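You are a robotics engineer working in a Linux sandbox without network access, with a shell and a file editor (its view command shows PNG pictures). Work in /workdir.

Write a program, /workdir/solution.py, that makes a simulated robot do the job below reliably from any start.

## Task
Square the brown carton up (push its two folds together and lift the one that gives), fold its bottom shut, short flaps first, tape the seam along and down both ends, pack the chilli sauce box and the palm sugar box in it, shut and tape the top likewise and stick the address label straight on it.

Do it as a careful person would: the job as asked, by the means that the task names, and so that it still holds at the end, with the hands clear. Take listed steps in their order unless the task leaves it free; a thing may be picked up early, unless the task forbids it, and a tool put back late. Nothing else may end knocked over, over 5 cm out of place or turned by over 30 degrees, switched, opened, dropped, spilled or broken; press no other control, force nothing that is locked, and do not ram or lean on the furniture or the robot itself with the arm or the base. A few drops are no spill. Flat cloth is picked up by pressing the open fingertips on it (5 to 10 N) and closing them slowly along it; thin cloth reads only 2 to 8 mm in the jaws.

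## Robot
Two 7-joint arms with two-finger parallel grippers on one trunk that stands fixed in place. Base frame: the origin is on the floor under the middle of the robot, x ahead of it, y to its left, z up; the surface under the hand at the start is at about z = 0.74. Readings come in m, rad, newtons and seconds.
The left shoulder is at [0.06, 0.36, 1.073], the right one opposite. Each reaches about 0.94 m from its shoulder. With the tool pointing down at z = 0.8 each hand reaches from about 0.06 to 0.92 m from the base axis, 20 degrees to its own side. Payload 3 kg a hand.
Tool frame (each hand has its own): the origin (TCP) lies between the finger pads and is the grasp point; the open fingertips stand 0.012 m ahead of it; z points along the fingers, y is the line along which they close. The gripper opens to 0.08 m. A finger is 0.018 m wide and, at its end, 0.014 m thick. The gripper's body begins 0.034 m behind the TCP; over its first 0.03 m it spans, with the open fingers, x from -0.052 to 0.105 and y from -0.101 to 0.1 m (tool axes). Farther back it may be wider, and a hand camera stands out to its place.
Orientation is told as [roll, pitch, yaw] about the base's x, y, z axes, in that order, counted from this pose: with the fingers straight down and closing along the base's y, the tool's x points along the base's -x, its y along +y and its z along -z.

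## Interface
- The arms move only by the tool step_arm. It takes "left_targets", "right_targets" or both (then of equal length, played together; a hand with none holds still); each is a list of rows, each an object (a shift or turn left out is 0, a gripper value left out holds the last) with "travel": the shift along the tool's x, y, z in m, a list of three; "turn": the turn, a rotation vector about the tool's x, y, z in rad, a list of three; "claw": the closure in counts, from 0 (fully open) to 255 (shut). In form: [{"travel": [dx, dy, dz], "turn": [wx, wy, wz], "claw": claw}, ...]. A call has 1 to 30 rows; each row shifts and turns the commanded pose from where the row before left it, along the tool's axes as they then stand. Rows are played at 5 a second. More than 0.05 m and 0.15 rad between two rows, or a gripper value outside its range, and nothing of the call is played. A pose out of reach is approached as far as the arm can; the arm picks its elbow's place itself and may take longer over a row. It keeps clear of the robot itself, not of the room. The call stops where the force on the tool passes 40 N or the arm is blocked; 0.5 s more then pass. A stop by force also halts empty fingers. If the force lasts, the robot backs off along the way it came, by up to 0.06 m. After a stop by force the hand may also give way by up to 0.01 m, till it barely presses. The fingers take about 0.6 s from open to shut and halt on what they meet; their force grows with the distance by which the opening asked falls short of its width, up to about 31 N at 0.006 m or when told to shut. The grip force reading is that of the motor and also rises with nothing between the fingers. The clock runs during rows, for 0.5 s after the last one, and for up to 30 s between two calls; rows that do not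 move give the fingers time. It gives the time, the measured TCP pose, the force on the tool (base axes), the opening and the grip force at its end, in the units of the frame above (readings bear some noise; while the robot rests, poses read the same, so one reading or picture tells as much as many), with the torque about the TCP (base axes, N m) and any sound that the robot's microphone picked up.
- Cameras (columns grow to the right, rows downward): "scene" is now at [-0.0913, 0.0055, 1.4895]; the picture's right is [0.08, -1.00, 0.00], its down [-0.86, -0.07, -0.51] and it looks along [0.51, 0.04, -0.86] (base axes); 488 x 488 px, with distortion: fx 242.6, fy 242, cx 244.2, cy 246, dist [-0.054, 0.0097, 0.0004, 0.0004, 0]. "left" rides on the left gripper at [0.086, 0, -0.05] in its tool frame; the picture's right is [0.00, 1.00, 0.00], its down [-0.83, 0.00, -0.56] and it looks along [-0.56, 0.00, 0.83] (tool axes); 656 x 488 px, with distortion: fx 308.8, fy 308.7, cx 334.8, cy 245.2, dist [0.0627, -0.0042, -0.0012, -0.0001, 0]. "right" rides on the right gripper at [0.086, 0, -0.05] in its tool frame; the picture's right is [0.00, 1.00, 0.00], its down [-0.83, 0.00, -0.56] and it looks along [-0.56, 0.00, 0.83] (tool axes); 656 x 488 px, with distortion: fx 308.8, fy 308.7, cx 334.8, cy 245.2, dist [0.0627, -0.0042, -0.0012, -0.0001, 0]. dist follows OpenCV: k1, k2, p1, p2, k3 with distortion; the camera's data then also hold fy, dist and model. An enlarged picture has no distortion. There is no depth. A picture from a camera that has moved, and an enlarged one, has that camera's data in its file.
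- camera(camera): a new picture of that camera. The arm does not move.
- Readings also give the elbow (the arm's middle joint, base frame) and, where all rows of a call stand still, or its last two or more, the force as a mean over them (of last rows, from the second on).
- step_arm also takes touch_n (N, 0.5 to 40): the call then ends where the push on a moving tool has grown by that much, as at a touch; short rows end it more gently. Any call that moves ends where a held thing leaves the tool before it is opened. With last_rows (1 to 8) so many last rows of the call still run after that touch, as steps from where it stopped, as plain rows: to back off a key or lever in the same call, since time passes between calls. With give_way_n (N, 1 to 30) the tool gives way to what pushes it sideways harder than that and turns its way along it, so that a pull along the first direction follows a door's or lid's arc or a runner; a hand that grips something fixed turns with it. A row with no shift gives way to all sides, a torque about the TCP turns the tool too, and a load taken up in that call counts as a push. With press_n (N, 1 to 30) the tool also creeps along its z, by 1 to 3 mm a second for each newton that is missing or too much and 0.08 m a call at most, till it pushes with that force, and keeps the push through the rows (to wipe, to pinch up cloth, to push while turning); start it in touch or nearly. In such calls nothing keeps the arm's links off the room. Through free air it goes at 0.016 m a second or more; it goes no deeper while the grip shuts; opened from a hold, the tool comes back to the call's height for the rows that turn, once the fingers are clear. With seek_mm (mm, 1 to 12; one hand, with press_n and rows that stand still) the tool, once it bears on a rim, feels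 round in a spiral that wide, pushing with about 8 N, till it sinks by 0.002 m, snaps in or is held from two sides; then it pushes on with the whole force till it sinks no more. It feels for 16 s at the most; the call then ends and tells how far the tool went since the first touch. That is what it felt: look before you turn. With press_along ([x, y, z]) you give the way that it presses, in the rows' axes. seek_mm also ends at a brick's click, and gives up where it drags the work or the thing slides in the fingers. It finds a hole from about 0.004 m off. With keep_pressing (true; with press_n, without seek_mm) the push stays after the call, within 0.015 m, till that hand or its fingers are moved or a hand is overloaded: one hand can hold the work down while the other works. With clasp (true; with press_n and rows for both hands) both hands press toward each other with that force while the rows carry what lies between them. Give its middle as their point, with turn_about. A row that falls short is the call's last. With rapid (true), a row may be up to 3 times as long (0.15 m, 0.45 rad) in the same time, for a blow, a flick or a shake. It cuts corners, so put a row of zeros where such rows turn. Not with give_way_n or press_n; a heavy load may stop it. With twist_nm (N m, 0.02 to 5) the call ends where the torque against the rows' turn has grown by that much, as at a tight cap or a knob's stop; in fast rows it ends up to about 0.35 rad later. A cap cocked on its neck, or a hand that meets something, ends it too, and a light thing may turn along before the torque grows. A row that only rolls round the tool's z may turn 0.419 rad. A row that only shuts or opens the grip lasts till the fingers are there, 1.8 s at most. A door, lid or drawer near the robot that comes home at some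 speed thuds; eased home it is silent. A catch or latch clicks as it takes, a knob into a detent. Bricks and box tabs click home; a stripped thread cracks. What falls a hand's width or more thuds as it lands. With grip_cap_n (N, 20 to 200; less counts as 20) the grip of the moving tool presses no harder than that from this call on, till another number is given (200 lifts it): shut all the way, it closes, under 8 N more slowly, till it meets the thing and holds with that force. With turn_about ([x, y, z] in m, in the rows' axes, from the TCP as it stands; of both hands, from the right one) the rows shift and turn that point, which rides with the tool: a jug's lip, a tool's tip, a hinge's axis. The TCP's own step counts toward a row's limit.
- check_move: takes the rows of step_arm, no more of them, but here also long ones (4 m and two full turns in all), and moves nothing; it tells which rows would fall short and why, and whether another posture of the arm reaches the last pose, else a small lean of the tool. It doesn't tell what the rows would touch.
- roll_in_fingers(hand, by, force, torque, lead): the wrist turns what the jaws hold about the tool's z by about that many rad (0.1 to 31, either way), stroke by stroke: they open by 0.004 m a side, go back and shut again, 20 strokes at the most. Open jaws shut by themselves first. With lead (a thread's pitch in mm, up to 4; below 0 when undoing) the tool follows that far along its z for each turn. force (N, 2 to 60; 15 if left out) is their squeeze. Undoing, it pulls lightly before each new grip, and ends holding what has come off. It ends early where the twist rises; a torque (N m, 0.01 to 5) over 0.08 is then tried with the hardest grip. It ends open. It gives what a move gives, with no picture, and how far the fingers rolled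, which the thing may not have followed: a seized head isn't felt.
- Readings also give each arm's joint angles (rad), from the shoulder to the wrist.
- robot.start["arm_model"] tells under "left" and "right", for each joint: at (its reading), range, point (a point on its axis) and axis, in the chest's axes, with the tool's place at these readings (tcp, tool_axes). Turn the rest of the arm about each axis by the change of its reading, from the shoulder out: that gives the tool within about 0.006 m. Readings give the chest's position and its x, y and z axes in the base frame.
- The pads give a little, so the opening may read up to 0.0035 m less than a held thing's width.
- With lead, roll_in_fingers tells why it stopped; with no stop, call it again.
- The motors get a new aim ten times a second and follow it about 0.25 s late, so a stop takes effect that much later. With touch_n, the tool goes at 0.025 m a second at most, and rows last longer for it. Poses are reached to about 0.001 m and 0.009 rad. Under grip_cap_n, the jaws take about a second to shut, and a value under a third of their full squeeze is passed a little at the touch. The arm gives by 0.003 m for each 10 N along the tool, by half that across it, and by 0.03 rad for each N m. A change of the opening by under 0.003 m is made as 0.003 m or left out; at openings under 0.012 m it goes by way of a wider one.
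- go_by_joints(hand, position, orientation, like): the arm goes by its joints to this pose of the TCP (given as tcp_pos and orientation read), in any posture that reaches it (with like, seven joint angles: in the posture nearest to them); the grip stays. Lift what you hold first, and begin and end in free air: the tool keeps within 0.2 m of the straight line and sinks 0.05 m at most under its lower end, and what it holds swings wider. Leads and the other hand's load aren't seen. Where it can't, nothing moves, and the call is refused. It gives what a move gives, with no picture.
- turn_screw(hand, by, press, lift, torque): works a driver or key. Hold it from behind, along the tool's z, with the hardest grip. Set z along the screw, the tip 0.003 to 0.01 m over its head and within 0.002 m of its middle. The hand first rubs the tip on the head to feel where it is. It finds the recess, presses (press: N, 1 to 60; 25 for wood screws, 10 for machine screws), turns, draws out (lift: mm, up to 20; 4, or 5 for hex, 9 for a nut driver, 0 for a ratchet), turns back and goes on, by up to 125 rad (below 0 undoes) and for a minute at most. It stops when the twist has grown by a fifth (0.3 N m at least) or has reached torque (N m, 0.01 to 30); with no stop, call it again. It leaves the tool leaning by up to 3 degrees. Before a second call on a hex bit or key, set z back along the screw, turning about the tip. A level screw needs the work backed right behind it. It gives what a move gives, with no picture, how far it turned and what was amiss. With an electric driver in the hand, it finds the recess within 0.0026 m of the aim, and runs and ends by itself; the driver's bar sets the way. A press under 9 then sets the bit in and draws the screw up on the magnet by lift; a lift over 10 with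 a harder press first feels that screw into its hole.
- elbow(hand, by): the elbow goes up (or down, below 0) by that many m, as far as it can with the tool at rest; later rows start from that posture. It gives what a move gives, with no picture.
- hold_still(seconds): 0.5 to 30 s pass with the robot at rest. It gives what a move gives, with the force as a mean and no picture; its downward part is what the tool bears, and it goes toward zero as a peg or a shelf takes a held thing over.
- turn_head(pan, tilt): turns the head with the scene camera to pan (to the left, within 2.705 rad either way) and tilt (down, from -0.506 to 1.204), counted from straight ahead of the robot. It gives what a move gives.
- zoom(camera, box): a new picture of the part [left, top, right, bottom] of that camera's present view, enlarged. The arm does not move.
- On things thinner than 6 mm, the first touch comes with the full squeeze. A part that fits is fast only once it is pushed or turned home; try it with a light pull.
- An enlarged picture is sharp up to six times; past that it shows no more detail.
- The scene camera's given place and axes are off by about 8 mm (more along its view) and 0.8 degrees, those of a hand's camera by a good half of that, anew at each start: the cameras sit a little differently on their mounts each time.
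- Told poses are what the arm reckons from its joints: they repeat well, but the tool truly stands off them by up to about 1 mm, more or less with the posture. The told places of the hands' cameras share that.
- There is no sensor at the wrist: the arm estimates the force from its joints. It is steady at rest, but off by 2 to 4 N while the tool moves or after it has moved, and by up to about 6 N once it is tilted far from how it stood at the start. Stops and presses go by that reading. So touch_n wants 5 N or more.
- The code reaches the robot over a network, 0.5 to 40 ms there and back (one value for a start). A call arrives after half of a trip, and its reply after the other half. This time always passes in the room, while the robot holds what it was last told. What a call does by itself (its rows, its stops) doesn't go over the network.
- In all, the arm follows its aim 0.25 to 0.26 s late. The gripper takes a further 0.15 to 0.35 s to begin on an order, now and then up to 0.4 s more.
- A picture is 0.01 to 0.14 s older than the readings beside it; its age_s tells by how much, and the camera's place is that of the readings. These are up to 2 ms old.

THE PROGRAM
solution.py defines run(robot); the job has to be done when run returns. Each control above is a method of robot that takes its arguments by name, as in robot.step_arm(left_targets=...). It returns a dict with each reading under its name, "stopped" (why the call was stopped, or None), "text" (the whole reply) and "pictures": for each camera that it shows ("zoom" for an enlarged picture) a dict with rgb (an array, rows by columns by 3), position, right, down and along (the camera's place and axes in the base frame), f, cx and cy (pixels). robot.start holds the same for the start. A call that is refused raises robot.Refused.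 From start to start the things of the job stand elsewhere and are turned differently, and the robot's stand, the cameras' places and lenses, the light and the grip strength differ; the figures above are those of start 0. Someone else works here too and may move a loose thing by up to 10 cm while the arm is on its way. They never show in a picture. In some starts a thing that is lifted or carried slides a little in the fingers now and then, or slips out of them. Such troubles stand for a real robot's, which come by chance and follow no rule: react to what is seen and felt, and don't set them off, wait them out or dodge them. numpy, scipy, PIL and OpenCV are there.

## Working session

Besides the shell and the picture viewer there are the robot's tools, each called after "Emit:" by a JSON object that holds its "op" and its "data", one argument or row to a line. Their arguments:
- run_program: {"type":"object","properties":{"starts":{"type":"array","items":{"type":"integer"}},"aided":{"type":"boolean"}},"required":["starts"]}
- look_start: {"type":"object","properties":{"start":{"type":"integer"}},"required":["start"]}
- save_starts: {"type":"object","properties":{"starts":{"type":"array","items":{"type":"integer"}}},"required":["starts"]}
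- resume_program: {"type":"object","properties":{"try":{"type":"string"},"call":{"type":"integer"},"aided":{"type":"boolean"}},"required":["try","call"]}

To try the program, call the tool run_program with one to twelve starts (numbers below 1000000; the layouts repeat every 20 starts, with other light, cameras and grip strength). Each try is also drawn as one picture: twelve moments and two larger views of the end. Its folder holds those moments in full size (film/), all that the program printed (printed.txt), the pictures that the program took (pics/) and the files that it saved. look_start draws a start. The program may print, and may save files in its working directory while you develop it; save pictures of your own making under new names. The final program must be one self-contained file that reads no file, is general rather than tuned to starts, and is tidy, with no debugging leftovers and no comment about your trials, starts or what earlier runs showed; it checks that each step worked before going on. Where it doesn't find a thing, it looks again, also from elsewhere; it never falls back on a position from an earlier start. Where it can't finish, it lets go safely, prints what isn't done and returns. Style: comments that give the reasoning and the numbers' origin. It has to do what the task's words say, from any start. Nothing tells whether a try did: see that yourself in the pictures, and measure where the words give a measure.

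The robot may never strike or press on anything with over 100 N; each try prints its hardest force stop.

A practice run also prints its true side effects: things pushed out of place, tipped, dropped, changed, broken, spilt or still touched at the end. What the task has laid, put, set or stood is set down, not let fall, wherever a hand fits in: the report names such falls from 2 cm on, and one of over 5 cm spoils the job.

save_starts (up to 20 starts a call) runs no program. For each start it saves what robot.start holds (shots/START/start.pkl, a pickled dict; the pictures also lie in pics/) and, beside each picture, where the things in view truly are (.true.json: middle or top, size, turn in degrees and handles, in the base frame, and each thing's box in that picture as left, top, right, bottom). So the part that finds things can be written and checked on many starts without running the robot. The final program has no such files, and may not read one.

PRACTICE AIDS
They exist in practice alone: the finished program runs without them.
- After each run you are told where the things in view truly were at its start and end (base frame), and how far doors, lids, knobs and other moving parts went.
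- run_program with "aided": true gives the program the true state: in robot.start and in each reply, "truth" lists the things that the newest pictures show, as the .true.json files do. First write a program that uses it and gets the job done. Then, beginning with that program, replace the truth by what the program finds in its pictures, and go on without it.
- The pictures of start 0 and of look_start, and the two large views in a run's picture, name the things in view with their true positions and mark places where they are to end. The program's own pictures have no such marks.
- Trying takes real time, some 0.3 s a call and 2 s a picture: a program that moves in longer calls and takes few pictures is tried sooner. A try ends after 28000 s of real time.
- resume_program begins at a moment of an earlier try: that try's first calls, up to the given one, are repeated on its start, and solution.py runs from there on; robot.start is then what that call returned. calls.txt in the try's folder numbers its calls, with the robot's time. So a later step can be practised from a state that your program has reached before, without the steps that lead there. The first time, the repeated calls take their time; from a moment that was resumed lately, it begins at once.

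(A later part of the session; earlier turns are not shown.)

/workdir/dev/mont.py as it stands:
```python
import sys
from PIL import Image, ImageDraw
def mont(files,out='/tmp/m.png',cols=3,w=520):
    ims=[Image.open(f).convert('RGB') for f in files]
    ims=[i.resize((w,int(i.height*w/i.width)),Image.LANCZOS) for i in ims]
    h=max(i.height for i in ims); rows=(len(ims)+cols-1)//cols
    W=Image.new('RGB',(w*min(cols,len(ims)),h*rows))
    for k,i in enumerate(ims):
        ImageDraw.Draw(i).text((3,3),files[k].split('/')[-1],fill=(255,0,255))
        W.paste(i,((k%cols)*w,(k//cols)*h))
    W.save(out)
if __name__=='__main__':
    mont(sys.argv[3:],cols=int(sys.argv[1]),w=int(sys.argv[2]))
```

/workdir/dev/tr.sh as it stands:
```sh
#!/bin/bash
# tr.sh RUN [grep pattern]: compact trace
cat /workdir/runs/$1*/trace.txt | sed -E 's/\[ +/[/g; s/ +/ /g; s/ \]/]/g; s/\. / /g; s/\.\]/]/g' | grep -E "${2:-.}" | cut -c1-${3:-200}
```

Emit:
{"op": "run_program", "data": {
  "starts": [509,512,606,607,617,703,706,707,712,714,718,719],
  "aided": true
}}

```text
start 509: the program ran to its end; ended at 1060 s after 583 calls; force stops 0; side effects: none; picture: runs/113_start509/film.png
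truly, at the start (base frame, m): brown carton middle [0.555, -0.145, 0.742], turned -90.0 degrees; chilli sauce box middle [0.461, 0.068, 0.775], turned -9.0 degrees; brown carton inside top [0.51, -0.145, 0.828], turned -90.0 degrees; palm sugar box middle [0.463, 0.253, 0.765], turned -133.0 degrees; address label middle [0.675, 0.105, 0.815], turned -90.0 degrees; label feeder middle [0.701, 0.105, 0.777], turned -90.0 degrees; brown carton back bottom flap middle [0.461, -0.315, 0.752], turned to 0.0 degrees (shut 90.0, open 0.0); brown carton front bottom flap middle [0.461, -0.145, 0.742], turned to 0.0 degrees (shut 90.0, open 0.0); brown carton left bottom flap middle [0.465, -0.11, 0.749], turned to 0.0 degrees (shut 90.0, open 0.0); brown carton back wall middle [0.555, -0.315, 0.752], turned to 178.0 degrees (shut 90.0, open 0.0); brown carton left wall middle [0.555, -0.11, 0.749], turned to 2.0 degrees (shut 90.0, open 0.0); brown carton back top flap middle [0.649, -0.315, 0.752], turned to 0.0 degrees (shut 90.0, open 0.0); brown carton left top flap middle [0.645, -0.11, 0.749], turned to 0.0 degrees (shut 90.0, open 0.0); brown carton front top flap middle [0.649, -0.145, 0.742], turned to 0.0 degrees (shut 90.0, open 0.0)
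truly, at the end (base frame, m): brown carton middle [0.589, -0.077, 0.792], turned -76.0 degrees; address label middle [0.55, -0.089, 0.846], turned -165.0 degrees; red tape gun middle [0.58, -0.569, 0.769], turned 9.0 degrees; brown carton left wall middle [0.476, 0.019, 0.792], turned to 88.9 degrees (shut 90.0, open 0.0); brown carton left top flap middle [0.487, -0.023, 0.839], turned to 89.7 degrees (shut 90.0, open 0.0)
truly, parts that move: brown carton back bottom flap turns from 90 (shut) to 0 (open) degrees: 0 at the start, -87.2 to 90.1 on the way, 90 at the end; brown carton front bottom flap turns from 90 (shut) to 0 (open) degrees: 0 at the start, -1.6 to 90 on the way, 90 at the end; brown carton left bottom flap turns from 90 (shut) to 0 (open) degrees: 0 at the start, 0 to 90.1 on the way, 89.7 at the end; brown carton back wall turns from 90 (shut) to 0 (open) degrees: 178 at the start, 45 to 178 on the way, 91.1 at the end; brown carton left wall turns from 90 (shut) to 0 (open) degrees: 2 at the start, 2 to 135 on the way, 88.9 at the end; brown carton back top flap turns from 90 (shut) to 0 (open) degrees: 0 at the start, -88.8 to 89.9 on the way, 89.4 at the end; brown carton left top flap turns from 90 (shut) to 0 (open) degrees: 0 at the start, 0 to 90.3 on the way, 89.7 at the end; brown carton front top flap turns from 90 (shut) to 0 (open) degrees: 0 at the start, -88.6 to 89.8 on the way, 89.5 at the end
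SPY 462 strip fetch_gun:1610 stopped in row 23 (right hand): the held thing left the tool; the commanded pose is now the measured one []
TAPE NOT SEEN 503
label slant 0.6060343868133913
done t=1060 calls 583 real 1816

start 512: the program ran to its end; ended at 978 s after 518 calls; force stops 0; side effects: none; picture: runs/113_start512/film.png
truly, at the start (base frame, m): brown carton middle [0.454, -0.207, 0.742], turned -97.0 degrees; chilli sauce box middle [0.461, -0.003, 0.775], turned 173.0 degrees; brown carton inside top [0.409, -0.202, 0.828], turned -97.0 degrees; palm sugar box middle [0.499, 0.156, 0.765], turned -67.0 degrees; address label middle [0.642, 0.071, 0.815], turned -115.0 degrees; label feeder middle [0.665, 0.061, 0.777], turned -115.0 degrees; brown carton back wall middle [0.434, -0.376, 0.752], turned to 178.0 degrees (shut 90.0, open 0.0); brown carton back top flap middle [0.528, -0.387, 0.752], turned to 0.0 degrees (shut 90.0, open 0.0); brown carton front top flap middle [0.547, -0.218, 0.742], turned to 0.0 degrees (shut 90.0, open 0.0); brown carton left wall middle [0.458, -0.172, 0.749], turned to 2.0 degrees (shut 90.0, open 0.0); brown carton back bottom flap middle [0.341, -0.365, 0.752], turned to 0.0 degrees (shut 90.0, open 0.0); brown carton left top flap middle [0.547, -0.182, 0.749], turned to 0.0 degrees (shut 90.0, open 0.0); brown carton front bottom flap middle [0.361, -0.196, 0.742], turned to 0.0 degrees (shut 90.0, open 0.0); brown carton left bottom flap middle [0.368, -0.162, 0.749], turned to 0.0 degrees (shut 90.0, open 0.0); red tape gun middle [0.569, -0.564, 0.769], turned 7.0 degrees
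truly, at the end (base frame, m): brown carton middle [0.534, -0.059, 0.792], turned -71.0 degrees; address label middle [0.497, -0.079, 0.845], turned -160.0 degrees; red tape gun middle [0.575, -0.563, 0.769], turned 6.0 degrees; jar lid middle [0.565, 0.52, 0.755], turned -90.0 degrees; brown carton left top flap middle [0.427, -0.014, 0.839], turned to 89.8 degrees (shut 90.0, open 0.0); brown carton left wall middle [0.413, 0.026, 0.792], turned to 88.8 degrees (shut 90.0, open 0.0)
truly, parts that move: brown carton back wall turns from 90 (shut) to 0 (open) degrees: 178 at the start, 45 to 178 on the way, 91.2 at the end; brown carton back top flap turns from 90 (shut) to 0 (open) degrees: 0 at the start, -90.3 to 90.3 on the way, 90 at the end; brown carton front top flap turns from 90 (shut) to 0 (open) degrees: 0 at the start, -89.7 to 90.3 on the way, 90 at the end; brown carton left wall turns from 90 (shut) to 0 (open) degrees: 2 at the start, 2 to 135 on the way, 88.8 at the end; brown carton back bottom flap turns from 90 (shut) to 0 (open) degrees: 0 at the start, -88.6 to 90 on the way, 90 at the end; brown carton left top flap turns from 90 (shut) to 0 (open) degrees: 0 at the start, 0 to 90.1 on the way, 89.8 at the end; brown carton front bottom flap turns from 90 (shut) to 0 (open) degrees: 0 at the start, -1.7 to 90 on the way, 90 at the end; brown carton left bottom flap turns from 90 (shut) to 0 (open) degrees: 0 at the start, 0 to 90.2 on the way, 89.7 at the end
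label slant 0.43776809386346827
done t=978 calls 518 real 1700

start 606: the program ran to its end; ended at 973 s after 523 calls; force stops 0; side effects: none; picture: runs/113_start606/film.png
truly, at the start (base frame, m): brown carton middle [0.711, -0.214, 0.742], turned -113.0 degrees; chilli sauce box middle [0.718, -0.005, 0.775], turned -163.0 degrees; brown carton inside top [0.67, -0.197, 0.828], turned -113.0 degrees; palm sugar box middle [0.581, 0.215, 0.765], turned 112.0 degrees; address label middle [0.756, 0.176, 0.815], turned -122.0 degrees; brown carton back bottom flap middle [0.558, -0.333, 0.752], turned to 0.0 degrees (shut 90.0, open 0.0); brown carton back wall middle [0.644, -0.37, 0.752], turned to 178.0 degrees (shut 90.0, open 0.0); brown carton front bottom flap middle [0.625, -0.177, 0.742], turned to 0.0 degrees (shut 90.0, open 0.0); brown carton left bottom flap middle [0.642, -0.146, 0.749], turned to 0.0 degrees (shut 90.0, open 0.0); label feeder middle [0.778, 0.162, 0.777], turned -122.0 degrees; brown carton left wall middle [0.725, -0.182, 0.749], turned to 2.0 degrees (shut 90.0, open 0.0); brown carton back top flap middle [0.73, -0.407, 0.752], turned to 0.0 degrees (shut 90.0, open 0.0); brown carton front top flap middle [0.797, -0.251, 0.742], turned to 0.0 degrees (shut 90.0, open 0.0); brown carton left top flap middle [0.808, -0.218, 0.749], turned to 0.0 degrees (shut 90.0, open 0.0)
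truly, at the end (base frame, m): brown carton middle [0.683, -0.051, 0.792], turned -71.0 degrees; address label middle [0.644, -0.066, 0.845], turned -160.0 degrees
truly, parts that move: brown carton back bottom flap turns from 90 (shut) to 0 (open) degrees: 0 at the start, -88.3 to 90 on the way, 90 at the end; brown carton back wall turns from 90 (shut) to 0 (open) degrees: 178 at the start, 45 to 178 on the way, 90.4 at the end; brown carton front bottom flap turns from 90 (shut) to 0 (open) degrees: 0 at the start, -1.9 to 90 on the way, 90 at the end; brown carton left bottom flap turns from 90 (shut) to 0 (open) degrees: 0 at the start, 0 to 89.7 on the way, 89.7 at the end; brown carton left wall turns from 90 (shut) to 0 (open) degrees: 2 at the start, 2 to 135 on the way, 89.6 at the end; brown carton back top flap turns from 90 (shut) to 0 (open) degrees: 0 at the start, -89.6 to 90 on the way, 89.9 at the end; brown carton front top flap turns from 90 (shut) to 0 (open) degrees: 0 at the start, -89.4 to 90 on the way, 89.9 at the end; brown carton left top flap turns from 90 (shut) to 0 (open) degrees: 0 at the start, 0 to 89.8 on the way, 89.7 at the end
label slant 0.2254994448290688
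done t=973 calls 523 real 1798

start 607: the program ran to its end; ended at 988 s after 545 calls; force stops 0; side effects: kit label is still touched; picture: runs/113_start607/film.png
truly, at the start (base frame, m): brown carton middle [0.541, -0.046, 0.742], turned -89.0 degrees; chilli sauce box middle [0.477, 0.157, 0.775], turned -4.0 degrees; brown carton inside top [0.496, -0.046, 0.828], turned -89.0 degrees; palm sugar box middle [0.494, 0.284, 0.765], turned 49.0 degrees; address label middle [0.669, 0.27, 0.815], turned -125.0 degrees; brown carton front top flap middle [0.634, -0.044, 0.742], turned to 0.0 degrees (shut 90.0, open 0.0); brown carton back top flap middle [0.637, -0.214, 0.752], turned to 0.0 degrees (shut 90.0, open 0.0); brown carton left top flap middle [0.63, -0.009, 0.749], turned to 0.0 degrees (shut 90.0, open 0.0); brown carton back wall middle [0.543, -0.216, 0.752], turned to 178.0 degrees (shut 90.0, open 0.0); brown carton left wall middle [0.54, -0.011, 0.749], turned to 2.0 degrees (shut 90.0, open 0.0); label feeder middle [0.691, 0.255, 0.777], turned -125.0 degrees; brown carton left bottom flap middle [0.45, -0.012, 0.749], turned to 0.0 degrees (shut 90.0, open 0.0); brown carton front bottom flap middle [0.447, -0.047, 0.742], turned to 0.0 degrees (shut 90.0, open 0.0); leaflet middle [0.917, -0.047, 0.873], turned -90.0 degrees; brown carton back bottom flap middle [0.449, -0.217, 0.752], turned to 0.0 degrees (shut 90.0, open 0.0)
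truly, at the end (base frame, m): brown carton middle [0.587, -0.017, 0.792], turned -77.0 degrees; address label middle [0.413, 0.29, 1.062], turned 39.0 degrees; brown carton left top flap middle [0.486, 0.038, 0.839], turned to 89.7 degrees (shut 90.0, open 0.0); brown carton left wall middle [0.475, 0.079, 0.792], turned to 88.6 degrees (shut 90.0, open 0.0); label feeder middle [0.691, 0.255, 0.777], turned -125.0 degrees; red tape gun middle [0.653, -0.433, 0.769], turned 3.0 degrees
truly, parts that move: brown carton front top flap turns from 90 (shut) to 0 (open) degrees: 0 at the start, -89.5 to 90.2 on the way, 90 at the end; brown carton back top flap turns from 90 (shut) to 0 (open) degrees: 0 at the start, -89 to 90.2 on the way, 90 at the end; brown carton left top flap turns from 90 (shut) to 0 (open) degrees: 0 at the start, 0 to 89.9 on the way, 89.7 at the end; brown carton back wall turns from 90 (shut) to 0 (open) degrees: 178 at the start, 45 to 178 on the way, 91.4 at the end; brown carton left wall turns from 90 (shut) to 0 (open) degrees: 2 at the start, 2 to 135 on the way, 88.6 at the end; brown carton left bottom flap turns from 90 (shut) to 0 (open) degrees: 0 at the start, 0 to 89.8 on the way, 89.7 at the end; brown carton front bottom flap turns from 90 (shut) to 0 (open) degrees: 0 at the start, -1.9 to 90 on the way, 90 at the end; brown carton back bottom flap turns from 90 (shut) to 0 (open) degrees: 0 at the start, -89.8 to 90 on the way, 90 at the end
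label slant None
TROUBLE call 542 the label is neither on the carton nor on the feeder [('stick_label', 1667)]

start 617: the program ran to its end; ended at 1022 s after 534 calls; force stops 0; side effects: none; picture: runs/113_start617/film.png
truly, at the start (base frame, m): brown carton middle [0.567, -0.235, 0.742], turned -76.0 degrees; chilli sauce box middle [0.446, 0.065, 0.775], turned 100.0 degrees; brown carton inside top [0.524, -0.245, 0.828], turned -76.0 degrees; palm sugar box middle [0.64, 0.182, 0.765], turned 26.0 degrees; address label middle [0.64, 0.007, 0.815], turned -73.0 degrees; brown carton front bottom flap middle [0.476, -0.257, 0.742], turned to 0.0 degrees (shut 90.0, open 0.0); brown carton left bottom flap middle [0.472, -0.222, 0.749], turned to 0.0 degrees (shut 90.0, open 0.0); label feeder middle [0.665, 0.015, 0.777], turned -73.0 degrees; brown carton back bottom flap middle [0.516, -0.422, 0.752], turned to 0.0 degrees (shut 90.0, open 0.0); brown carton left wall middle [0.559, -0.201, 0.749], turned to 2.0 degrees (shut 90.0, open 0.0); brown carton back wall middle [0.607, -0.4, 0.752], turned to 178.0 degrees (shut 90.0, open 0.0); brown carton left top flap middle [0.646, -0.179, 0.749], turned to 0.0 degrees (shut 90.0, open 0.0); brown carton front top flap middle [0.658, -0.213, 0.742], turned to 0.0 degrees (shut 90.0, open 0.0); brown carton back top flap middle [0.699, -0.378, 0.752], turned to 0.0 degrees (shut 90.0, open 0.0); jar lid middle [0.615, 0.47, 0.755], turned -90.0 degrees
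truly, at the end (base frame, m): brown carton middle [0.588, -0.201, 0.792], turned -71.0 degrees; address label middle [0.552, -0.221, 0.845], turned -160.0 degrees; brown carton right top flap middle [0.531, -0.304, 0.839], turned to 89.7 degrees (shut 90.0, open 0.0); brown carton right wall middle [0.545, -0.345, 0.792], turned to 89.2 degrees (shut 90.0, open 0.0); brown carton back top flap middle [0.465, -0.245, 0.843], turned to 89.9 degrees (shut 90.0, open 0.0); red tape gun middle [0.583, -0.648, 0.769], turned -9.0 degrees; jar lid middle [0.615, 0.47, 0.755], turned -90.0 degrees; brown carton back wall middle [0.424, -0.259, 0.792], turned to 90.8 degrees (shut 90.0, open 0.0); brown carton front top flap middle [0.547, -0.215, 0.843], turned to 90.0 degrees (shut 90.0, open 0.0)
truly, parts that move: brown carton front bottom flap turns from 90 (shut) to 0 (open) degrees: 0 at the start, -2.6 to 90 on the way, 90 at the end; brown carton left bottom flap turns from 90 (shut) to 0 (open) degrees: 0 at the start, 0 to 90.4 on the way, 89.7 at the end; brown carton back bottom flap turns from 90 (shut) to 0 (open) degrees: 0 at the start, -88.4 to 90 on the way, 90 at the end; brown carton left wall turns from 90 (shut) to 0 (open) degrees: 2 at the start, 2 to 135 on the way, 89.2 at the end; brown carton back wall turns from 90 (shut) to 0 (open) degrees: 178 at the start, 45 to 178 on the way, 90.8 at the end; brown carton left top flap turns from 90 (shut) to 0 (open) degrees: 0 at the start, 0 to 90 on the way, 89.7 at the end; brown carton front top flap turns from 90 (shut) to 0 (open) degrees: 0 at the start, -88 to 90.3 on the way, 90 at the end; brown carton back top flap turns from 90 (shut) to 0 (open) degrees: 0 at the start, -89.1 to 90.3 on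 the way, 89.9 at the end
label slant 0.5831982970578196
done t=1022 calls 534 real 1922

start 703: the program ran to its end; ended at 989 s after 533 calls; force stops 0; side effects: none; picture: runs/113_start703/film.png
truly, at the start (base frame, m): brown carton middle [0.605, -0.145, 0.742], turned -90.0 degrees; chilli sauce box middle [0.534, 0.062, 0.775], turned 26.0 degrees; brown carton inside top [0.56, -0.145, 0.828], turned -90.0 degrees; palm sugar box middle [0.547, 0.264, 0.765], turned -136.0 degrees; address label middle [0.725, 0.105, 0.815], turned -90.0 degrees; brown carton back bottom flap middle [0.511, -0.315, 0.752], turned to 0.0 degrees (shut 90.0, open 0.0); brown carton back wall middle [0.605, -0.315, 0.752], turned to 178.0 degrees (shut 90.0, open 0.0); brown carton front bottom flap middle [0.511, -0.145, 0.742], turned to 0.0 degrees (shut 90.0, open 0.0); brown carton left bottom flap middle [0.515, -0.11, 0.749], turned to 0.0 degrees (shut 90.0, open 0.0); label feeder middle [0.751, 0.105, 0.777], turned -90.0 degrees; brown carton left wall middle [0.605, -0.11, 0.749], turned to 2.0 degrees (shut 90.0, open 0.0); brown carton back top flap middle [0.699, -0.315, 0.752], turned to 0.0 degrees (shut 90.0, open 0.0); brown carton front top flap middle [0.699, -0.145, 0.742], turned to 0.0 degrees (shut 90.0, open 0.0); brown carton left top flap middle [0.695, -0.11, 0.749], turned to 0.0 degrees (shut 90.0, open 0.0)
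truly, at the end (base frame, m): brown carton middle [0.638, -0.076, 0.792], turned -76.0 degrees; address label middle [0.599, -0.093, 0.845], turned -165.0 degrees; red tape gun middle [0.632, -0.569, 0.769], turned 10.0 degrees
truly, parts that move: brown carton back bottom flap turns from 90 (shut) to 0 (open) degrees: 0 at the start, -85.5 to 90 on the way, 90 at the end; brown carton back wall turns from 90 (shut) to 0 (open) degrees: 178 at the start, 45 to 178 on the way, 91 at the end; brown carton front bottom flap turns from 90 (shut) to 0 (open) degrees: 0 at the start, -2.7 to 90 on the way, 90 at the end; brown carton left bottom flap turns from 90 (shut) to 0 (open) degrees: 0 at the start, 0 to 89.8 on the way, 89.7 at the end; brown carton left wall turns from 90 (shut) to 0 (open) degrees: 2 at the start, 2 to 135 on the way, 89 at the end; brown carton back top flap turns from 90 (shut) to 0 (open) degrees: 0 at the start, -88.1 to 90.3 on the way, 90 at the end; brown carton front top flap turns from 90 (shut) to 0 (open) degrees: 0 at the start, -89 to 90.3 on the way, 90 at the end; brown carton left top flap turns from 90 (shut) to 0 (open) degrees: 0 at the start, 0 to 90 on the way, 89.8 at the end
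label slant 0.7155644203127878
done t=989 calls 533 real 2752

start 706: the program ran to its end; ended at 663 s after 387 calls; force stops 1, the hardest at 40 N; side effects: none; picture: runs/113_start706/film.png
truly, at the start (base frame, m): brown carton middle [0.711, -0.214, 0.742], turned -113.0 degrees; chilli sauce box middle [0.718, -0.005, 0.775], turned -163.0 degrees; brown carton inside top [0.67, -0.197, 0.828], turned -113.0 degrees; palm sugar box middle [0.581, 0.215, 0.765], turned 112.0 degrees; address label middle [0.756, 0.176, 0.815], turned -122.0 degrees; brown carton back bottom flap middle [0.558, -0.333, 0.752], turned to 0.0 degrees (shut 90.0, open 0.0); brown carton back wall middle [0.644, -0.37, 0.752], turned to 178.0 degrees (shut 90.0, open 0.0); brown carton back top flap middle [0.73, -0.407, 0.752], turned to 0.0 degrees (shut 90.0, open 0.0); brown carton front bottom flap middle [0.625, -0.177, 0.742], turned to 0.0 degrees (shut 90.0, open 0.0); label feeder middle [0.778, 0.162, 0.777], turned -122.0 degrees; brown carton left bottom flap middle [0.642, -0.146, 0.749], turned to 0.0 degrees (shut 90.0, open 0.0); brown carton left wall middle [0.725, -0.182, 0.749], turned to 2.0 degrees (shut 90.0, open 0.0); brown carton front top flap middle [0.797, -0.251, 0.742], turned to 0.0 degrees (shut 90.0, open 0.0); brown carton left top flap middle [0.808, -0.218, 0.749], turned to 0.0 degrees (shut 90.0, open 0.0); red tape gun middle [0.755, -0.577, 0.769], turned 11.0 degrees
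truly, at the end (base frame, m): brown carton middle [0.705, -0.069, 0.876], turned 109.0 degrees; chilli sauce box middle [0.823, 0.303, 0.775], turned -180.0 degrees; brown carton inside top [0.623, -0.098, 0.921], turned 109.0 degrees; palm sugar box middle [0.629, 0.287, 0.765], turned 150.0 degrees; address label middle [0.756, 0.176, 0.815], turned -122.0 degrees; brown carton right wall middle [0.582, 0.02, 0.876], turned to 88.1 degrees (shut 90.0, open 0.0); brown carton right bottom flap middle [0.595, -0.021, 0.923], turned to 89.7 degrees (shut 90.0, open 0.0)
truly, parts that move: brown carton back bottom flap turns from 90 (shut) to 0 (open) degrees: 0 at the start, -86.7 to 90.1 on the way, 89.1 at the end; brown carton back wall turns from 90 (shut) to 0 (open) degrees: 178 at the start, 45 to 178 on the way, 91.9 at the end; brown carton back top flap turns from 90 (shut) to 0 (open) degrees: 0 at the start, -0.7 to 1.8 on the way, 0.1 at the end; brown carton front bottom flap turns from 90 (shut) to 0 (open) degrees: 0 at the start, -2.1 to 90 on the way, 89.5 at the end; brown carton left bottom flap turns from 90 (shut) to 0 (open) degrees: 0 at the start, 0 to 89.8 on the way, 89.7 at the end; brown carton left wall turns from 90 (shut) to 0 (open) degrees: 2 at the start, 2 to 135 on the way, 88.1 at the end; brown carton front top flap turns from 90 (shut) to 0 (open) degrees: 0 at the start, -0.8 to 2.2 on the way, 1.1 at the end; brown carton left top flap turns from 90 (shut) to 0 (open) degrees: 0 at the start, 0 to 0.3 on the way, 0.3 at the end
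SPY 87  open_sleeve:905 stopped in row 9 (left hand): the force on the tool passed its limit at 40 N (the readings are from after the stop); the commanded pose is now the measured one ['stops so far: 1, the hardest at 40 N']
SPY 260 lay_strip roll:1250 stopped in row 6 (right hand): the held thing left the tool; the commanded pose is now the measured one ['stops so far: 1, the hardest at 40 N']
SPY 260 lay_strip roll:1250 ['heard: snap, thud']
TROUBLE call 378 the gun does not come back to its place [('<lambda>', 1488), ('tape', 1582), ('strip', 1598), ('tidy_gun', 1620)]

start 707: the program ran to its end; ended at 983 s after 521 calls; force stops 0; side effects: none; picture: runs/113_start707/film.png
truly, at the start (base frame, m): chilli sauce box middle [0.477, 0.157, 0.775], turned -4.0 degrees; brown carton inside top [0.496, -0.046, 0.828], turned -89.0 degrees; palm sugar box middle [0.494, 0.284, 0.765], turned 49.0 degrees; address label middle [0.669, 0.27, 0.815], turned -125.0 degrees; label feeder middle [0.691, 0.255, 0.777], turned -125.0 degrees; brown carton back wall middle [0.543, -0.216, 0.752], turned to 178.0 degrees (shut 90.0, open 0.0); brown carton back top flap middle [0.637, -0.214, 0.752], turned to 0.0 degrees (shut 90.0, open 0.0); brown carton back bottom flap middle [0.449, -0.217, 0.752], turned to 0.0 degrees (shut 90.0, open 0.0); brown carton front top flap middle [0.634, -0.044, 0.742], turned to 0.0 degrees (shut 90.0, open 0.0); brown carton left wall middle [0.54, -0.011, 0.749], turned to 2.0 degrees (shut 90.0, open 0.0); red tape gun middle [0.648, -0.433, 0.769], turned 4.0 degrees; brown carton left top flap middle [0.63, -0.009, 0.749], turned to 0.0 degrees (shut 90.0, open 0.0); brown carton front bottom flap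 middle [0.447, -0.047, 0.742], turned to 0.0 degrees (shut 90.0, open 0.0); jar lid middle [0.615, 0.67, 0.755], turned -90.0 degrees; brown carton left bottom flap middle [0.45, -0.012, 0.749], turned to 0.0 degrees (shut 90.0, open 0.0)
truly, at the end (base frame, m): brown carton middle [0.59, -0.018, 0.792], turned -75.0 degrees; address label middle [0.55, -0.029, 0.845], turned -166.0 degrees; brown carton left top flap middle [0.486, 0.036, 0.839], turned to 89.7 degrees (shut 90.0, open 0.0); brown carton left wall middle [0.475, 0.078, 0.792], turned to 90.1 degrees (shut 90.0, open 0.0); label feeder middle [0.691, 0.255, 0.777], turned -125.0 degrees; red tape gun middle [0.654, -0.432, 0.769], turned 3.0 degrees
truly, parts that move: brown carton back wall turns from 90 (shut) to 0 (open) degrees: 178 at the start, 45 to 178 on the way, 89.9 at the end; brown carton back top flap turns from 90 (shut) to 0 (open) degrees: 0 at the start, -87.3 to 90 on the way, 89.9 at the end; brown carton back bottom flap turns from 90 (shut) to 0 (open) degrees: 0 at the start, -87.2 to 90.3 on the way, 90 at the end; brown carton front top flap turns from 90 (shut) to 0 (open) degrees: 0 at the start, -88.8 to 90 on the way, 89.9 at the end; brown carton left wall turns from 90 (shut) to 0 (open) degrees: 2 at the start, 2 to 135 on the way, 90.1 at the end; brown carton left top flap turns from 90 (shut) to 0 (open) degrees: 0 at the start, 0 to 89.8 on the way, 89.7 at the end; brown carton front bottom flap turns from 90 (shut) to 0 (open) degrees: 0 at the start, -2.1 to 90.3 on the way, 90 at the end; brown carton left bottom flap turns from 90 (shut) to 0 (open) degrees: 0 at the start, 0 to 90 on the way, 89.7 at the end
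label slant 0.5855310342276709
done t=983 calls 521 real 1937

start 712: the program ran to its end; ended at 1003 s after 530 calls; force stops 0; side effects: none; picture: runs/113_start712/film.png
truly, at the start (base frame, m): brown carton middle [0.454, -0.207, 0.742], turned -97.0 degrees; chilli sauce box middle [0.461, -0.003, 0.775], turned 173.0 degrees; brown carton inside top [0.409, -0.202, 0.828], turned -97.0 degrees; palm sugar box middle [0.499, 0.156, 0.765], turned -67.0 degrees; address label middle [0.642, 0.071, 0.815], turned -115.0 degrees; label feeder middle [0.665, 0.061, 0.777], turned -115.0 degrees; brown carton back top flap middle [0.528, -0.387, 0.752], turned to 0.0 degrees (shut 90.0, open 0.0); brown carton front top flap middle [0.547, -0.218, 0.742], turned to 0.0 degrees (shut 90.0, open 0.0); brown carton left top flap middle [0.547, -0.182, 0.749], turned to 0.0 degrees (shut 90.0, open 0.0); leaflet middle [0.862, -0.32, 0.873], turned -85.0 degrees; brown carton back wall middle [0.434, -0.376, 0.752], turned to 178.0 degrees (shut 90.0, open 0.0); brown carton left wall middle [0.458, -0.172, 0.749], turned to 2.0 degrees (shut 90.0, open 0.0); red tape gun middle [0.569, -0.564, 0.769], turned 7.0 degrees; brown carton back bottom flap middle [0.341, -0.365, 0.752], turned to 0.0 degrees (shut 90.0, open 0.0); brown carton front bottom flap middle [0.361, -0.196, 0.742], turned to 0.0 degrees (shut 90.0, open 0.0); brown carton left bottom flap middle [0.368, -0.162, 0.749], turned to 0.0 degrees (shut 90.0, open 0.0)
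truly, at the end (base frame, m): brown carton middle [0.532, -0.051, 0.792], turned -72.0 degrees; address label middle [0.492, -0.067, 0.845], turned -161.0 degrees; red tape gun middle [0.573, -0.566, 0.769], turned 6.0 degrees; brown carton left top flap middle [0.426, -0.005, 0.839], turned to 89.7 degrees (shut 90.0, open 0.0); brown carton left wall middle [0.412, 0.036, 0.792], turned to 89.0 degrees (shut 90.0, open 0.0); jar lid middle [0.565, 0.52, 0.755], turned -90.0 degrees
truly, parts that move: brown carton back top flap turns from 90 (shut) to 0 (open) degrees: 0 at the start, -87.9 to 90.1 on the way, 89.9 at the end; brown carton front top flap turns from 90 (shut) to 0 (open) degrees: 0 at the start, -88.5 to 90.1 on the way, 90 at the end; brown carton left top flap turns from 90 (shut) to 0 (open) degrees: 0 at the start, 0 to 89.8 on the way, 89.7 at the end; brown carton back wall turns from 90 (shut) to 0 (open) degrees: 178 at the start, 45 to 178 on the way, 91 at the end; brown carton left wall turns from 90 (shut) to 0 (open) degrees: 2 at the start, 2 to 135 on the way, 89 at the end; brown carton back bottom flap turns from 90 (shut) to 0 (open) degrees: 0 at the start, -87.8 to 90.2 on the way, 90 at the end; brown carton front bottom flap turns from 90 (shut) to 0 (open) degrees: 0 at the start, -2.1 to 90.3 on the way, 90 at the end; brown carton left bottom flap turns from 90 (shut) to 0 (open) degrees: 0 at the start, 0 to 90.4 on the way, 89.7 at the end
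label slant 0.5190835025565264
done t=1003 calls 530 real 2851

start 714: the program ran to its end; ended at 1026 s after 537 calls; force stops 0; side effects: none; picture: runs/113_start714/film.png
truly, at the start (base frame, m): brown carton middle [0.586, -0.181, 0.742], turned -105.0 degrees; chilli sauce box middle [0.514, 0.034, 0.775], turned 23.0 degrees; brown carton inside top [0.543, -0.17, 0.828], turned -105.0 degrees; palm sugar box middle [0.476, 0.191, 0.765], turned -138.0 degrees; address label middle [0.704, 0.042, 0.815], turned -104.0 degrees; label feeder middle [0.73, 0.036, 0.777], turned -104.0 degrees; brown carton back bottom flap middle [0.45, -0.321, 0.752], turned to 0.0 degrees (shut 90.0, open 0.0); brown carton back wall middle [0.541, -0.345, 0.752], turned to 178.0 degrees (shut 90.0, open 0.0); brown carton front bottom flap middle [0.495, -0.157, 0.742], turned to 0.0 degrees (shut 90.0, open 0.0); brown carton left bottom flap middle [0.508, -0.124, 0.749], turned to 0.0 degrees (shut 90.0, open 0.0); brown carton left wall middle [0.595, -0.148, 0.749], turned to 2.0 degrees (shut 90.0, open 0.0); brown carton back top flap middle [0.631, -0.37, 0.752], turned to 0.0 degrees (shut 90.0, open 0.0); brown carton front top flap middle [0.676, -0.206, 0.742], turned to 0.0 degrees (shut 90.0, open 0.0); brown carton left top flap middle [0.682, -0.171, 0.749], turned to 0.0 degrees (shut 90.0, open 0.0)
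truly, at the end (base frame, m): brown carton middle [0.586, -0.108, 0.792], turned -76.0 degrees; address label middle [0.546, -0.12, 0.845], turned -166.0 degrees; red tape gun middle [0.605, -0.65, 0.769], turned -16.0 degrees; brown carton right top flap middle [0.52, -0.206, 0.839], turned to 89.7 degrees (shut 90.0, open 0.0); brown carton right wall middle [0.53, -0.248, 0.792], turned to 89.4 degrees (shut 90.0, open 0.0)
truly, parts that move: brown carton back bottom flap turns from 90 (shut) to 0 (open) degrees: 0 at the start, -88 to 90.2 on the way, 90 at the end; brown carton back wall turns from 90 (shut) to 0 (open) degrees: 178 at the start, 45 to 178 on the way, 90.6 at the end; brown carton front bottom flap turns from 90 (shut) to 0 (open) degrees: 0 at the start, -2.1 to 90.1 on the way, 90 at the end; brown carton left bottom flap turns from 90 (shut) to 0 (open) degrees: 0 at the start, 0 to 89.9 on the way, 89.7 at the end; brown carton left wall turns from 90 (shut) to 0 (open) degrees: 2 at the start, 2 to 135 on the way, 89.4 at the end; brown carton back top flap turns from 90 (shut) to 0 (open) degrees: 0 at the start, -89.4 to 90.3 on the way, 89.9 at the end; brown carton front top flap turns from 90 (shut) to 0 (open) degrees: 0 at the start, -88.9 to 90.3 on the way, 90 at the end; brown carton left top flap turns from 90 (shut) to 0 (open) degrees: 0 at the start, 0 to 90 on the way, 89.7 at the end
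label slant 0.16830898690369622
done t=1026 calls 537 real 1937

start 718: the program ran to its end; ended at 1161 s after 623 calls; force stops 0; side effects: none; picture: runs/113_start718/film.png
truly, at the start (base frame, m): brown carton middle [0.559, -0.166, 0.742], turned -118.0 degrees; chilli sauce box middle [0.46, 0.091, 0.775], turned -13.0 degrees; brown carton inside top [0.52, -0.145, 0.828], turned -118.0 degrees; palm sugar box middle [0.57, 0.27, 0.765], turned -123.0 degrees; address label middle [0.625, 0.055, 0.815], turned -83.0 degrees; brown carton left wall middle [0.576, -0.135, 0.749], turned to 2.0 degrees (shut 90.0, open 0.0); brown carton front bottom flap middle [0.476, -0.121, 0.742], turned to 0.0 degrees (shut 90.0, open 0.0); brown carton left bottom flap middle [0.497, -0.092, 0.749], turned to 0.0 degrees (shut 90.0, open 0.0); brown carton back wall middle [0.478, -0.315, 0.752], turned to 178.0 degrees (shut 90.0, open 0.0); brown carton back bottom flap middle [0.395, -0.271, 0.752], turned to 0.0 degrees (shut 90.0, open 0.0); brown carton left top flap middle [0.655, -0.178, 0.749], turned to 0.0 degrees (shut 90.0, open 0.0); brown carton front top flap middle [0.641, -0.211, 0.742], turned to 0.0 degrees (shut 90.0, open 0.0); brown carton back top flap middle [0.56, -0.36, 0.752], turned to 0.0 degrees (shut 90.0, open 0.0); label feeder middle [0.651, 0.059, 0.777], turned -83.0 degrees; leaflet middle [0.867, -0.207, 0.873], turned -80.0 degrees; red tape gun middle [0.621, -0.54, 0.769], turned 2.0 degrees
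truly, at the end (base frame, m): brown carton middle [0.538, -0.145, 0.792], turned -76.0 degrees; address label middle [0.501, -0.162, 0.845], turned -165.0 degrees; brown carton right top flap middle [0.472, -0.244, 0.839], turned to 89.7 degrees (shut 90.0, open 0.0); brown carton right wall middle [0.483, -0.286, 0.792], turned to 88.9 degrees (shut 90.0, open 0.0); red tape gun middle [0.627, -0.538, 0.769], turned 2.0 degrees
truly, parts that move: brown carton left wall turns from 90 (shut) to 0 (open) degrees: 2 at the start, 2 to 134.9 on the way, 88.9 at the end; brown carton front bottom flap turns from 90 (shut) to 0 (open) degrees: 0 at the start, -1.7 to 90 on the way, 90 at the end; brown carton left bottom flap turns from 90 (shut) to 0 (open) degrees: 0 at the start, 0 to 89.8 on the way, 89.7 at the end; brown carton back wall turns from 90 (shut) to 0 (open) degrees: 178 at the start, 45.1 to 178 on the way, 91.1 at the end; brown carton back bottom flap turns from 90 (shut) to 0 (open) degrees: 0 at the start, -88.1 to 90 on the way, 90 at the end; brown carton left top flap turns from 90 (shut) to 0 (open) degrees: 0 at the start, 0 to 90.9 on the way, 89.7 at the end; brown carton front top flap turns from 90 (shut) to 0 (open) degrees: 0 at the start, -90.5 to 90.1 on the way, 90 at the end; brown carton back top flap turns from 90 (shut) to 0 (open) degrees: 0 at the start, -88.3 to 90.1 on the way, 89.9 at the end
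SPY 174 lay_strip roll:1250 stopped in row 8 (right hand): the held thing left the tool; the commanded pose is now the measured one []
SPY 174 lay_strip roll:1250 ['heard: rip, snap, thud']
TAPE NOT SEEN 213
SPY 287 strip fetch_gun:1610 stopped in row 5 (right hand): the held thing left the tool; the commanded pose is now the measured one []
TAPE NOT SEEN 312
SPY 339 strip put_gun:1188 stopped in row 14 (right hand): the held thing left the tool; the commanded pose is now the measured one []
label slant 1.0571123663792434
done t=1161 calls 623 real 1962

start 719: the program ran to its end; ended at 1014 s after 549 calls; force stops 0; side effects: none; picture: runs/113_start719/film.png
truly, at the start (base frame, m): brown carton middle [0.515, -0.264, 0.742], turned -78.0 degrees; chilli sauce box middle [0.398, -0.048, 0.775], turned -36.0 degrees; brown carton inside top [0.471, -0.273, 0.828], turned -78.0 degrees; palm sugar box middle [0.468, 0.145, 0.765], turned -18.0 degrees; address label middle [0.556, 0.016, 0.815], turned -86.0 degrees; brown carton front bottom flap middle [0.423, -0.283, 0.742], turned to 0.0 degrees (shut 90.0, open 0.0); brown carton left bottom flap middle [0.42, -0.248, 0.749], turned to 0.0 degrees (shut 90.0, open 0.0); brown carton back bottom flap middle [0.457, -0.449, 0.752], turned to 0.0 degrees (shut 90.0, open 0.0); brown carton left wall middle [0.508, -0.229, 0.749], turned to 2.0 degrees (shut 90.0, open 0.0); brown carton back wall middle [0.549, -0.43, 0.752], turned to 178.0 degrees (shut 90.0, open 0.0); label feeder middle [0.582, 0.018, 0.777], turned -86.0 degrees; brown carton left top flap middle [0.596, -0.211, 0.749], turned to 0.0 degrees (shut 90.0, open 0.0); brown carton front top flap middle [0.607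, -0.245, 0.742], turned to 0.0 degrees (shut 90.0, open 0.0); brown carton back top flap middle [0.641, -0.411, 0.752], turned to 0.0 degrees (shut 90.0, open 0.0); red tape gun middle [0.522, -0.624, 0.769], turned 13.0 degrees
truly, at the end (base frame, m): brown carton middle [0.533, -0.209, 0.792], turned -71.0 degrees; address label middle [0.498, -0.231, 0.846], turned -161.0 degrees; brown carton right top flap middle [0.475, -0.314, 0.839], turned to 89.8 degrees (shut 90.0, open 0.0); brown carton right wall middle [0.49, -0.355, 0.792], turned to 88.6 degrees (shut 90.0, open 0.0); red tape gun middle [0.527, -0.624, 0.769], turned 11.0 degrees; brown carton back top flap middle [0.41, -0.255, 0.843], turned to 90.0 degrees (shut 90.0, open 0.0); jar lid middle [0.565, 0.47, 0.755], turned -90.0 degrees; brown carton front top flap middle [0.492, -0.223, 0.843], turned to 90.0 degrees (shut 90.0, open 0.0); brown carton back wall middle [0.369, -0.269, 0.792], turned to 91.4 degrees (shut 90.0, open 0.0)
truly, parts that move: brown carton front bottom flap turns from 90 (shut) to 0 (open) degrees: 0 at the start, -1.9 to 90 on the way, 90 at the end; brown carton left bottom flap turns from 90 (shut) to 0 (open) degrees: 0 at the start, 0 to 90 on the way, 89.7 at the end; brown carton back bottom flap turns from 90 (shut) to 0 (open) degrees: 0 at the start, -87.9 to 90 on the way, 90 at the end; brown carton left wall turns from 90 (shut) to 0 (open) degrees: 2 at the start, 2 to 135 on the way, 88.6 at the end; brown carton back wall turns from 90 (shut) to 0 (open) degrees: 178 at the start, 45 to 178 on the way, 91.4 at the end; brown carton left top flap turns from 90 (shut) to 0 (open) degrees: 0 at the start, 0 to 90 on the way, 89.8 at the end;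 brown carton front top flap turns from 90 (shut) to 0 (open) degrees: 0 at the start, -88.7 to 90.3 on the way, 90 at the end; brown carton back top flap turns from 90 (shut) to 0 (open) degrees: 0 at the start, -87.9 to 90.3 on the way, 90 at the end
REFUSED after 352 go_by_joints [('fold_near_flap', 1081)] it found no way there; nothing moved
label slant 0.03940775102918792
done t=1014 calls 548 real 1798
```

```bash
cd /workdir/dev; ./tr.sh 113_start607 | sed -n '/STEP 9/,$p' | grep -v 'press_label:' | cut -c1-190 | head -32; echo; ./tr.sh 113_start707 'take_label|lay_label|approach label' | cut -c1-170; echo 706; ./tr.sh 113_start706 | awk '/^260 /{f=1} f' | grep -v 'withdraw\|camera\|zoom' | cut -c1-190 | head -36
```

```text
# STEP 9 stick the label on call 511
512 zoom find guesses:707 scene
# find label (0.6720, 0.2691, -35.5 deg) err 3.0 1.0 -0.5 0.98
513 922 step approach look_down:690 l[0.6 0.319 0.981] F[-0 -3 -1] w0.0598 q[0.1 0.1 -0 2.2 0 0.9 -0.6] 
514 camera approach look_down:691 left
# approach label (0.6702, 0.2692, -35.6 deg) err 1.4 -0.0 -0.6 0.99
515 926 go_b take_label:1434 l[0.565 0.344 0.939] F[0 -2 0] w0.0598 q[-1.4 0.6 1.1 2.3 -2.3 -0.2 -0.3] 
516 928 step take_label:1435 l[0.602 0.318 0.838] F[-1 -3 1] w0.0358 q[-1.2 1 1 2.1 -2.5 0 -0.3] 
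517 931 step take_label:1436 l[0.635 0.295 0.836] F[-7 2 -0] w0.0363 q[-1 1 0.9 2 -2.4 0 -0.4] 
518 932 step take_label:1438 l[0.637 0.293 0.836] F[0 -4 1] w0.0004 q[-1 1 0.9 2 -2.4 0 -0.4] 
519 932 step take_label:1439 l[0.636 0.294 0.836] F[-2 -1 2] w0.0004 q[-1 1 0.9 2 -2.4 0 -0.4] 
520 938 step take_label:1440 l[0.693 0.253 0.987] F[-2 -1 -0] w0.0004 q[-0.9 0.7 1.2 1.9 -0.7 0.9 -1.6] 
521 942 step lay_label:1446 l[0.546 -0.025 0.945] F[-1 3 1] w0.0004 q[-0.6 0.9 1.2 2.2 -1 0.4 -1.8] 
522 947 step lay_label:1447 l[0.539 0.006 0.873] F[-3 -3 3] w0.0004 q[-0.6 0.9 1.1 2.2 -1.1 0.2 -1.7] 
523 948 step lay_label:1449 l[0.539 0.007 0.873] F[-2 -0 1] w0.0144 q[-0.6 0.9 1 2.2 -1.1 0.2 -1.7] 
524 951 step lay_label:1450 l[0.528 0.056 0.894] F[-1 1 -2] w0.0144 q[-0.8 0.9 1.2 2.4 -1 0.2 -1.8] 
525 953 step press_label withdraw:265 l[0.474 0.194 1.12] F[-0 1 1] w0.0144 q[-1.6 1.2 2 2.5 -0.7 0.9 -2.1] 
526 957 go_b press_label withdraw:268 l[0.42 0.33 1.11] F[-0 -1 -0] w0.0144 q[0 -0.6 0 2.6 0 1.2 0.1] 
538 982 step see_carton withdraw:265 r[0.494 -0.253 1.119] F[0 -1 1] w0.0301 q[0.1 -0.3 0.1 2.3 0 1.2 -1.6] 
539 985 go_b see_carton withdraw:268 r[0.45 -0.52 1.14] F[1 -1 0] w0.0301 q[-0.4 -0.4 -0 2.3 -0 1.2 -0.4] 
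540 zoom loc locate:768 scene
# locate shut carton (0.5042, -0.0401, 13.0 deg) skew -1.1 0.96
541 zoom label_slant:1466 scene
542 zoom :0 scene
543 zoom :0 scene
544 987 step release:252 l[0.42 0.33 1.11] F[-1 -1 -1] w0.0799 q[0 -0.6 0 2.6 0 1.2 0.1] 
545 988 step release:252 r[0.45 -0.52 1.14] F[1 -2 -0] w0.0797 q[-0.4 -0.4 -0 2.3 -0 1.2 -0.4] 

# approach label (0.6685, 0.2713, -35.2 deg) err -1.1 0.7 -0.2 1.00
495 922 go_b take_label:1434 l[0.563 0.345 0.939] F[-0 -0 1] w0.0601 q[-1.4 0.6 1.1 2.3 -2.2 -0.2 -0.4] 
496 924 step take_label:1435 l[0.601 0.319 0.838] F[-1 -0 1] w0.0360 q[-1.2 1 1 2.2 -2.4 0.1 -0.5] 
497 927 step take_label:1436 l[0.633 0.296 0.836] F[-4 5 2] w0.0364 q[-1.1 1 1 2.1 -2.3 0.1 -0.5] 
498 928 step take_label:1438 l[0.634 0.294 0.836] F[0 -2 3] w0.0004 q[-1.1 1 1 2.1 -2.3 0.1 -0.5] 
499 929 step take_label:1439 l[0.634 0.294 0.836] F[1 -2 3] w0.0004 q[-1.1 1 1 2.1 -2.3 0.1 -0.5] 
500 934 step take_label:1440 l[0.691 0.254 0.986] F[-1 0 -1] w0.0004 q[-0.9 0.7 1.2 1.9 -0.7 0.9 -1.6] 
501 938 step lay_label:1446 l[0.548 -0.024 0.944] F[-2 -1 2] w0.0004 q[-0.6 0.9 1.2 2.2 -1 0.3 -1.7] 
502 943 step lay_label:1447 l[0.539 0.007 0.872] F[-2 -0 2] w0.0004 q[-0.6 0.9 1 2.2 -1.1 0.2 -1.7] 
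503 944 step lay_label:1449 l[0.539 0.008 0.872] F[-2 -0 1] w0.0144 q[-0.6 0.9 1 2.2 -1.1 0.2 -1.7] 
504 947 step lay_label:1450 l[0.526 0.056 0.894] F[-2 -1 2] w0.0144 q[-0.8 0.8 1.1 2.4 -1 0.2 -1.8] 
706
260 450 step lay_strip roll:1250 r[0.715 -0.377 1.084] F[-2 -2 0] w0.0000 q[0.1 0.2 -0.4 2 1.4 1 -1.1] stopped in row 6 (right hand): the held thing left the tool; the commanded pose is now 
261 452 step strip release:252 r[0.715 -0.377 1.084] F[-2 -2 0] w0.0795 q[0.1 0.2 -0.4 2 1.4 1 -1.1] 
262 452 step strip tidy_gun:1614 r[0.715 -0.377 1.084] F[-2 -2 0] w0.0795 q[0.1 0.2 -0.4 2 1.4 1 -1.1] 
# find gun (0.7980, -0.4396, 125.8 deg) 0.33
275 470 step approach look_down:690 r[0.68 -0.44 1.03] F[-2 -0 0] w0.0795 q[-0.2 0.3 0 1.8 -0 1.1 -0.1] 
# approach gun (0.7989, -0.4381, 126.1 deg) err 1.1 -1.8 1.1 0.93
277 475 step right_gun move_gun:1206 r[0.783 -0.414 0.878] F[-0 -2 2] w0.0795 q[-0.3 0.8 0.3 1.4 -0.2 1 -2.2] 
278 478 step right_gun move_gun:1208 r[0.783 -0.414 0.833] F[-1 -1 2] w0.0795 q[-0.3 0.9 0.2 1.4 -0.2 0.9 -2.1] 
279 480 step right_gun move_gun:1208 r[0.783 -0.414 0.832] F[-0 -1 2] w0.0541 q[-0.3 0.9 0.2 1.4 -0.2 0.9 -2.1] 
280 485 step right_gun move_gun:1214 r[0.775 -0.501 0.845] F[-1 0 -4] w0.0541 q[-0.1 0.8 -0.1 1.4 0.1 0.9 -0.4] 
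281 486 step right_gun move_gun:1215 r[0.775 -0.501 0.833] F[-0 0 -2] w0.0541 q[-0.1 0.9 -0.1 1.4 0.1 0.9 -0.4] 
282 489 step right_gun tilt_gun:1222 r[0.784 -0.554 0.832] F[-1 1 -3] w0.0541 q[-0.4 1.4 0.1 0.4 0.3 1.6 -0.6] 
283 490 step strip tidy_gun:1614 r[0.784 -0.554 0.832] F[-1 -0 0] w0.0799 q[-0.4 1.4 0.1 0.4 0.3 1.6 -0.6] 
# find gun (0.7477, -0.5041, 12.5 deg) 0.50
293 509 step approach look_down:690 r[0.629 -0.504 1.029] F[-1 -1 0] w0.0799 q[-0.3 0.2 0 2 -0 1 -0.2] 
# approach gun (0.7479, -0.5030, 11.9 deg) err 3.3 1.3 -0.1 0.82
295 511 step right_gun move_gun:1206 r[0.777 -0.498 0.877] F[-1 -1 1] w0.0799 q[-0.2 0.8 0 1.4 -0 1 -0.4] 
296 513 step right_gun move_gun:1208 r[0.777 -0.498 0.832] F[-1 -2 3] w0.0799 q[-0.2 0.9 0 1.4 -0 0.9 -0.4] 
297 515 step right_gun move_gun:1208 r[0.777 -0.499 0.832] F[-0 -2 3] w0.0538 q[-0.2 0.9 0 1.4 -0 0.9 -0.4] 
298 517 step right_gun move_gun:1214 r[0.775 -0.5 0.844] F[0 -1 -4] w0.0538 q[-0.2 0.8 0 1.4 -0 0.9 -0.4] 
299 518 step right_gun move_gun:1215 r[0.774 -0.5 0.832] F[0 -0 -2] w0.0541 q[-0.2 0.8 0 1.4 -0 0.9 -0.4] 
300 520 step right_gun tilt_gun:1222 r[0.783 -0.553 0.83] F[-0 -0 -2] w0.0538 q[-0.5 1.4 0.3 0.5 0.2 1.6 -0.6] 
301 522 step strip tidy_gun:1614 r[0.783 -0.553 0.831] F[-0 -2 1] w0.0799 q[-0.5 1.4 0.3 0.4 0.2 1.6 -0.6] 
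# find gun (0.7427, -0.5011, 13.2 deg) 0.81
306 531 step approach look_down:690 r[0.624 -0.503 1.03] F[-1 0 1] w0.0799 q[-0.3 0.1 0 2 0 1 -0.3] 
# approach gun (0.7418, -0.5000, 12.6 deg) err 3.1 1.4 0.6 0.81
308 534 step right_gun move_gun:1206 r[0.772 -0.496 0.878] F[1 -0 1] w0.0799 q[-0.2 0.8 0 1.4 -0 0.9 -0.4] 
309 536 step right_gun move_gun:1208 r[0.771 -0.497 0.832] F[-0 -0 3] w0.0799 q[-0.2 0.8 0 1.4 -0 0.9 -0.4] 
310 538 step right_gun move_gun:1208 r[0.771 -0.496 0.832] F[-0 -0 3] w0.0538 q[-0.2 0.8 0 1.4 -0 0.9 -0.4] 
311 540 step right_gun move_gun:1214 r[0.775 -0.501 0.844] F[0 0 -3] w0.0538 q[-0.2 0.8 0 1.4 -0 0.9 -0.4] 
312 541 step right_gun move_gun:1215 r[0.775 -0.501 0.832] F[1 -1 -2] w0.0538 q[-0.2 0.8 0 1.4 -0 0.9 -0.4] 
313 543 step right_gun tilt_gun:1222 r[0.783 -0.554 0.831] F[-1 -1 -3] w0.0538 q[-0.5 1.4 0.2 0.4 0.2 1.6 -0.6] 
314 544 step strip tidy_gun:1614 r[0.783 -0.554 0.831] F[-1 -0 0] w0.0799 q[-0.4 1.4 0.2 0.4 0.2 1.6 -0.6] 
# find gun (0.7441, -0.5037, 12.4 deg) 0.80
319 553 step approach look_down:690 r[0.626 -0.502 1.031] F[-0 -0 1] w0.0799 q[-0.3 0.1 0 2 -0 1 -0.2] 
# approach gun (0.7438, -0.5023, 11.8 deg) err 3.1 1.1 -0.2 0.81
```

```bash
cd /workdir; rm -f /tmp/m.png; python3 dev/mont.py 4 400 $(ls runs/113_start607/pics/*.png | tail -4) $(ls runs/113_start706/pics/*.png | tail -40 | awk 'NR%5==0')
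```

```text
(no output)
```

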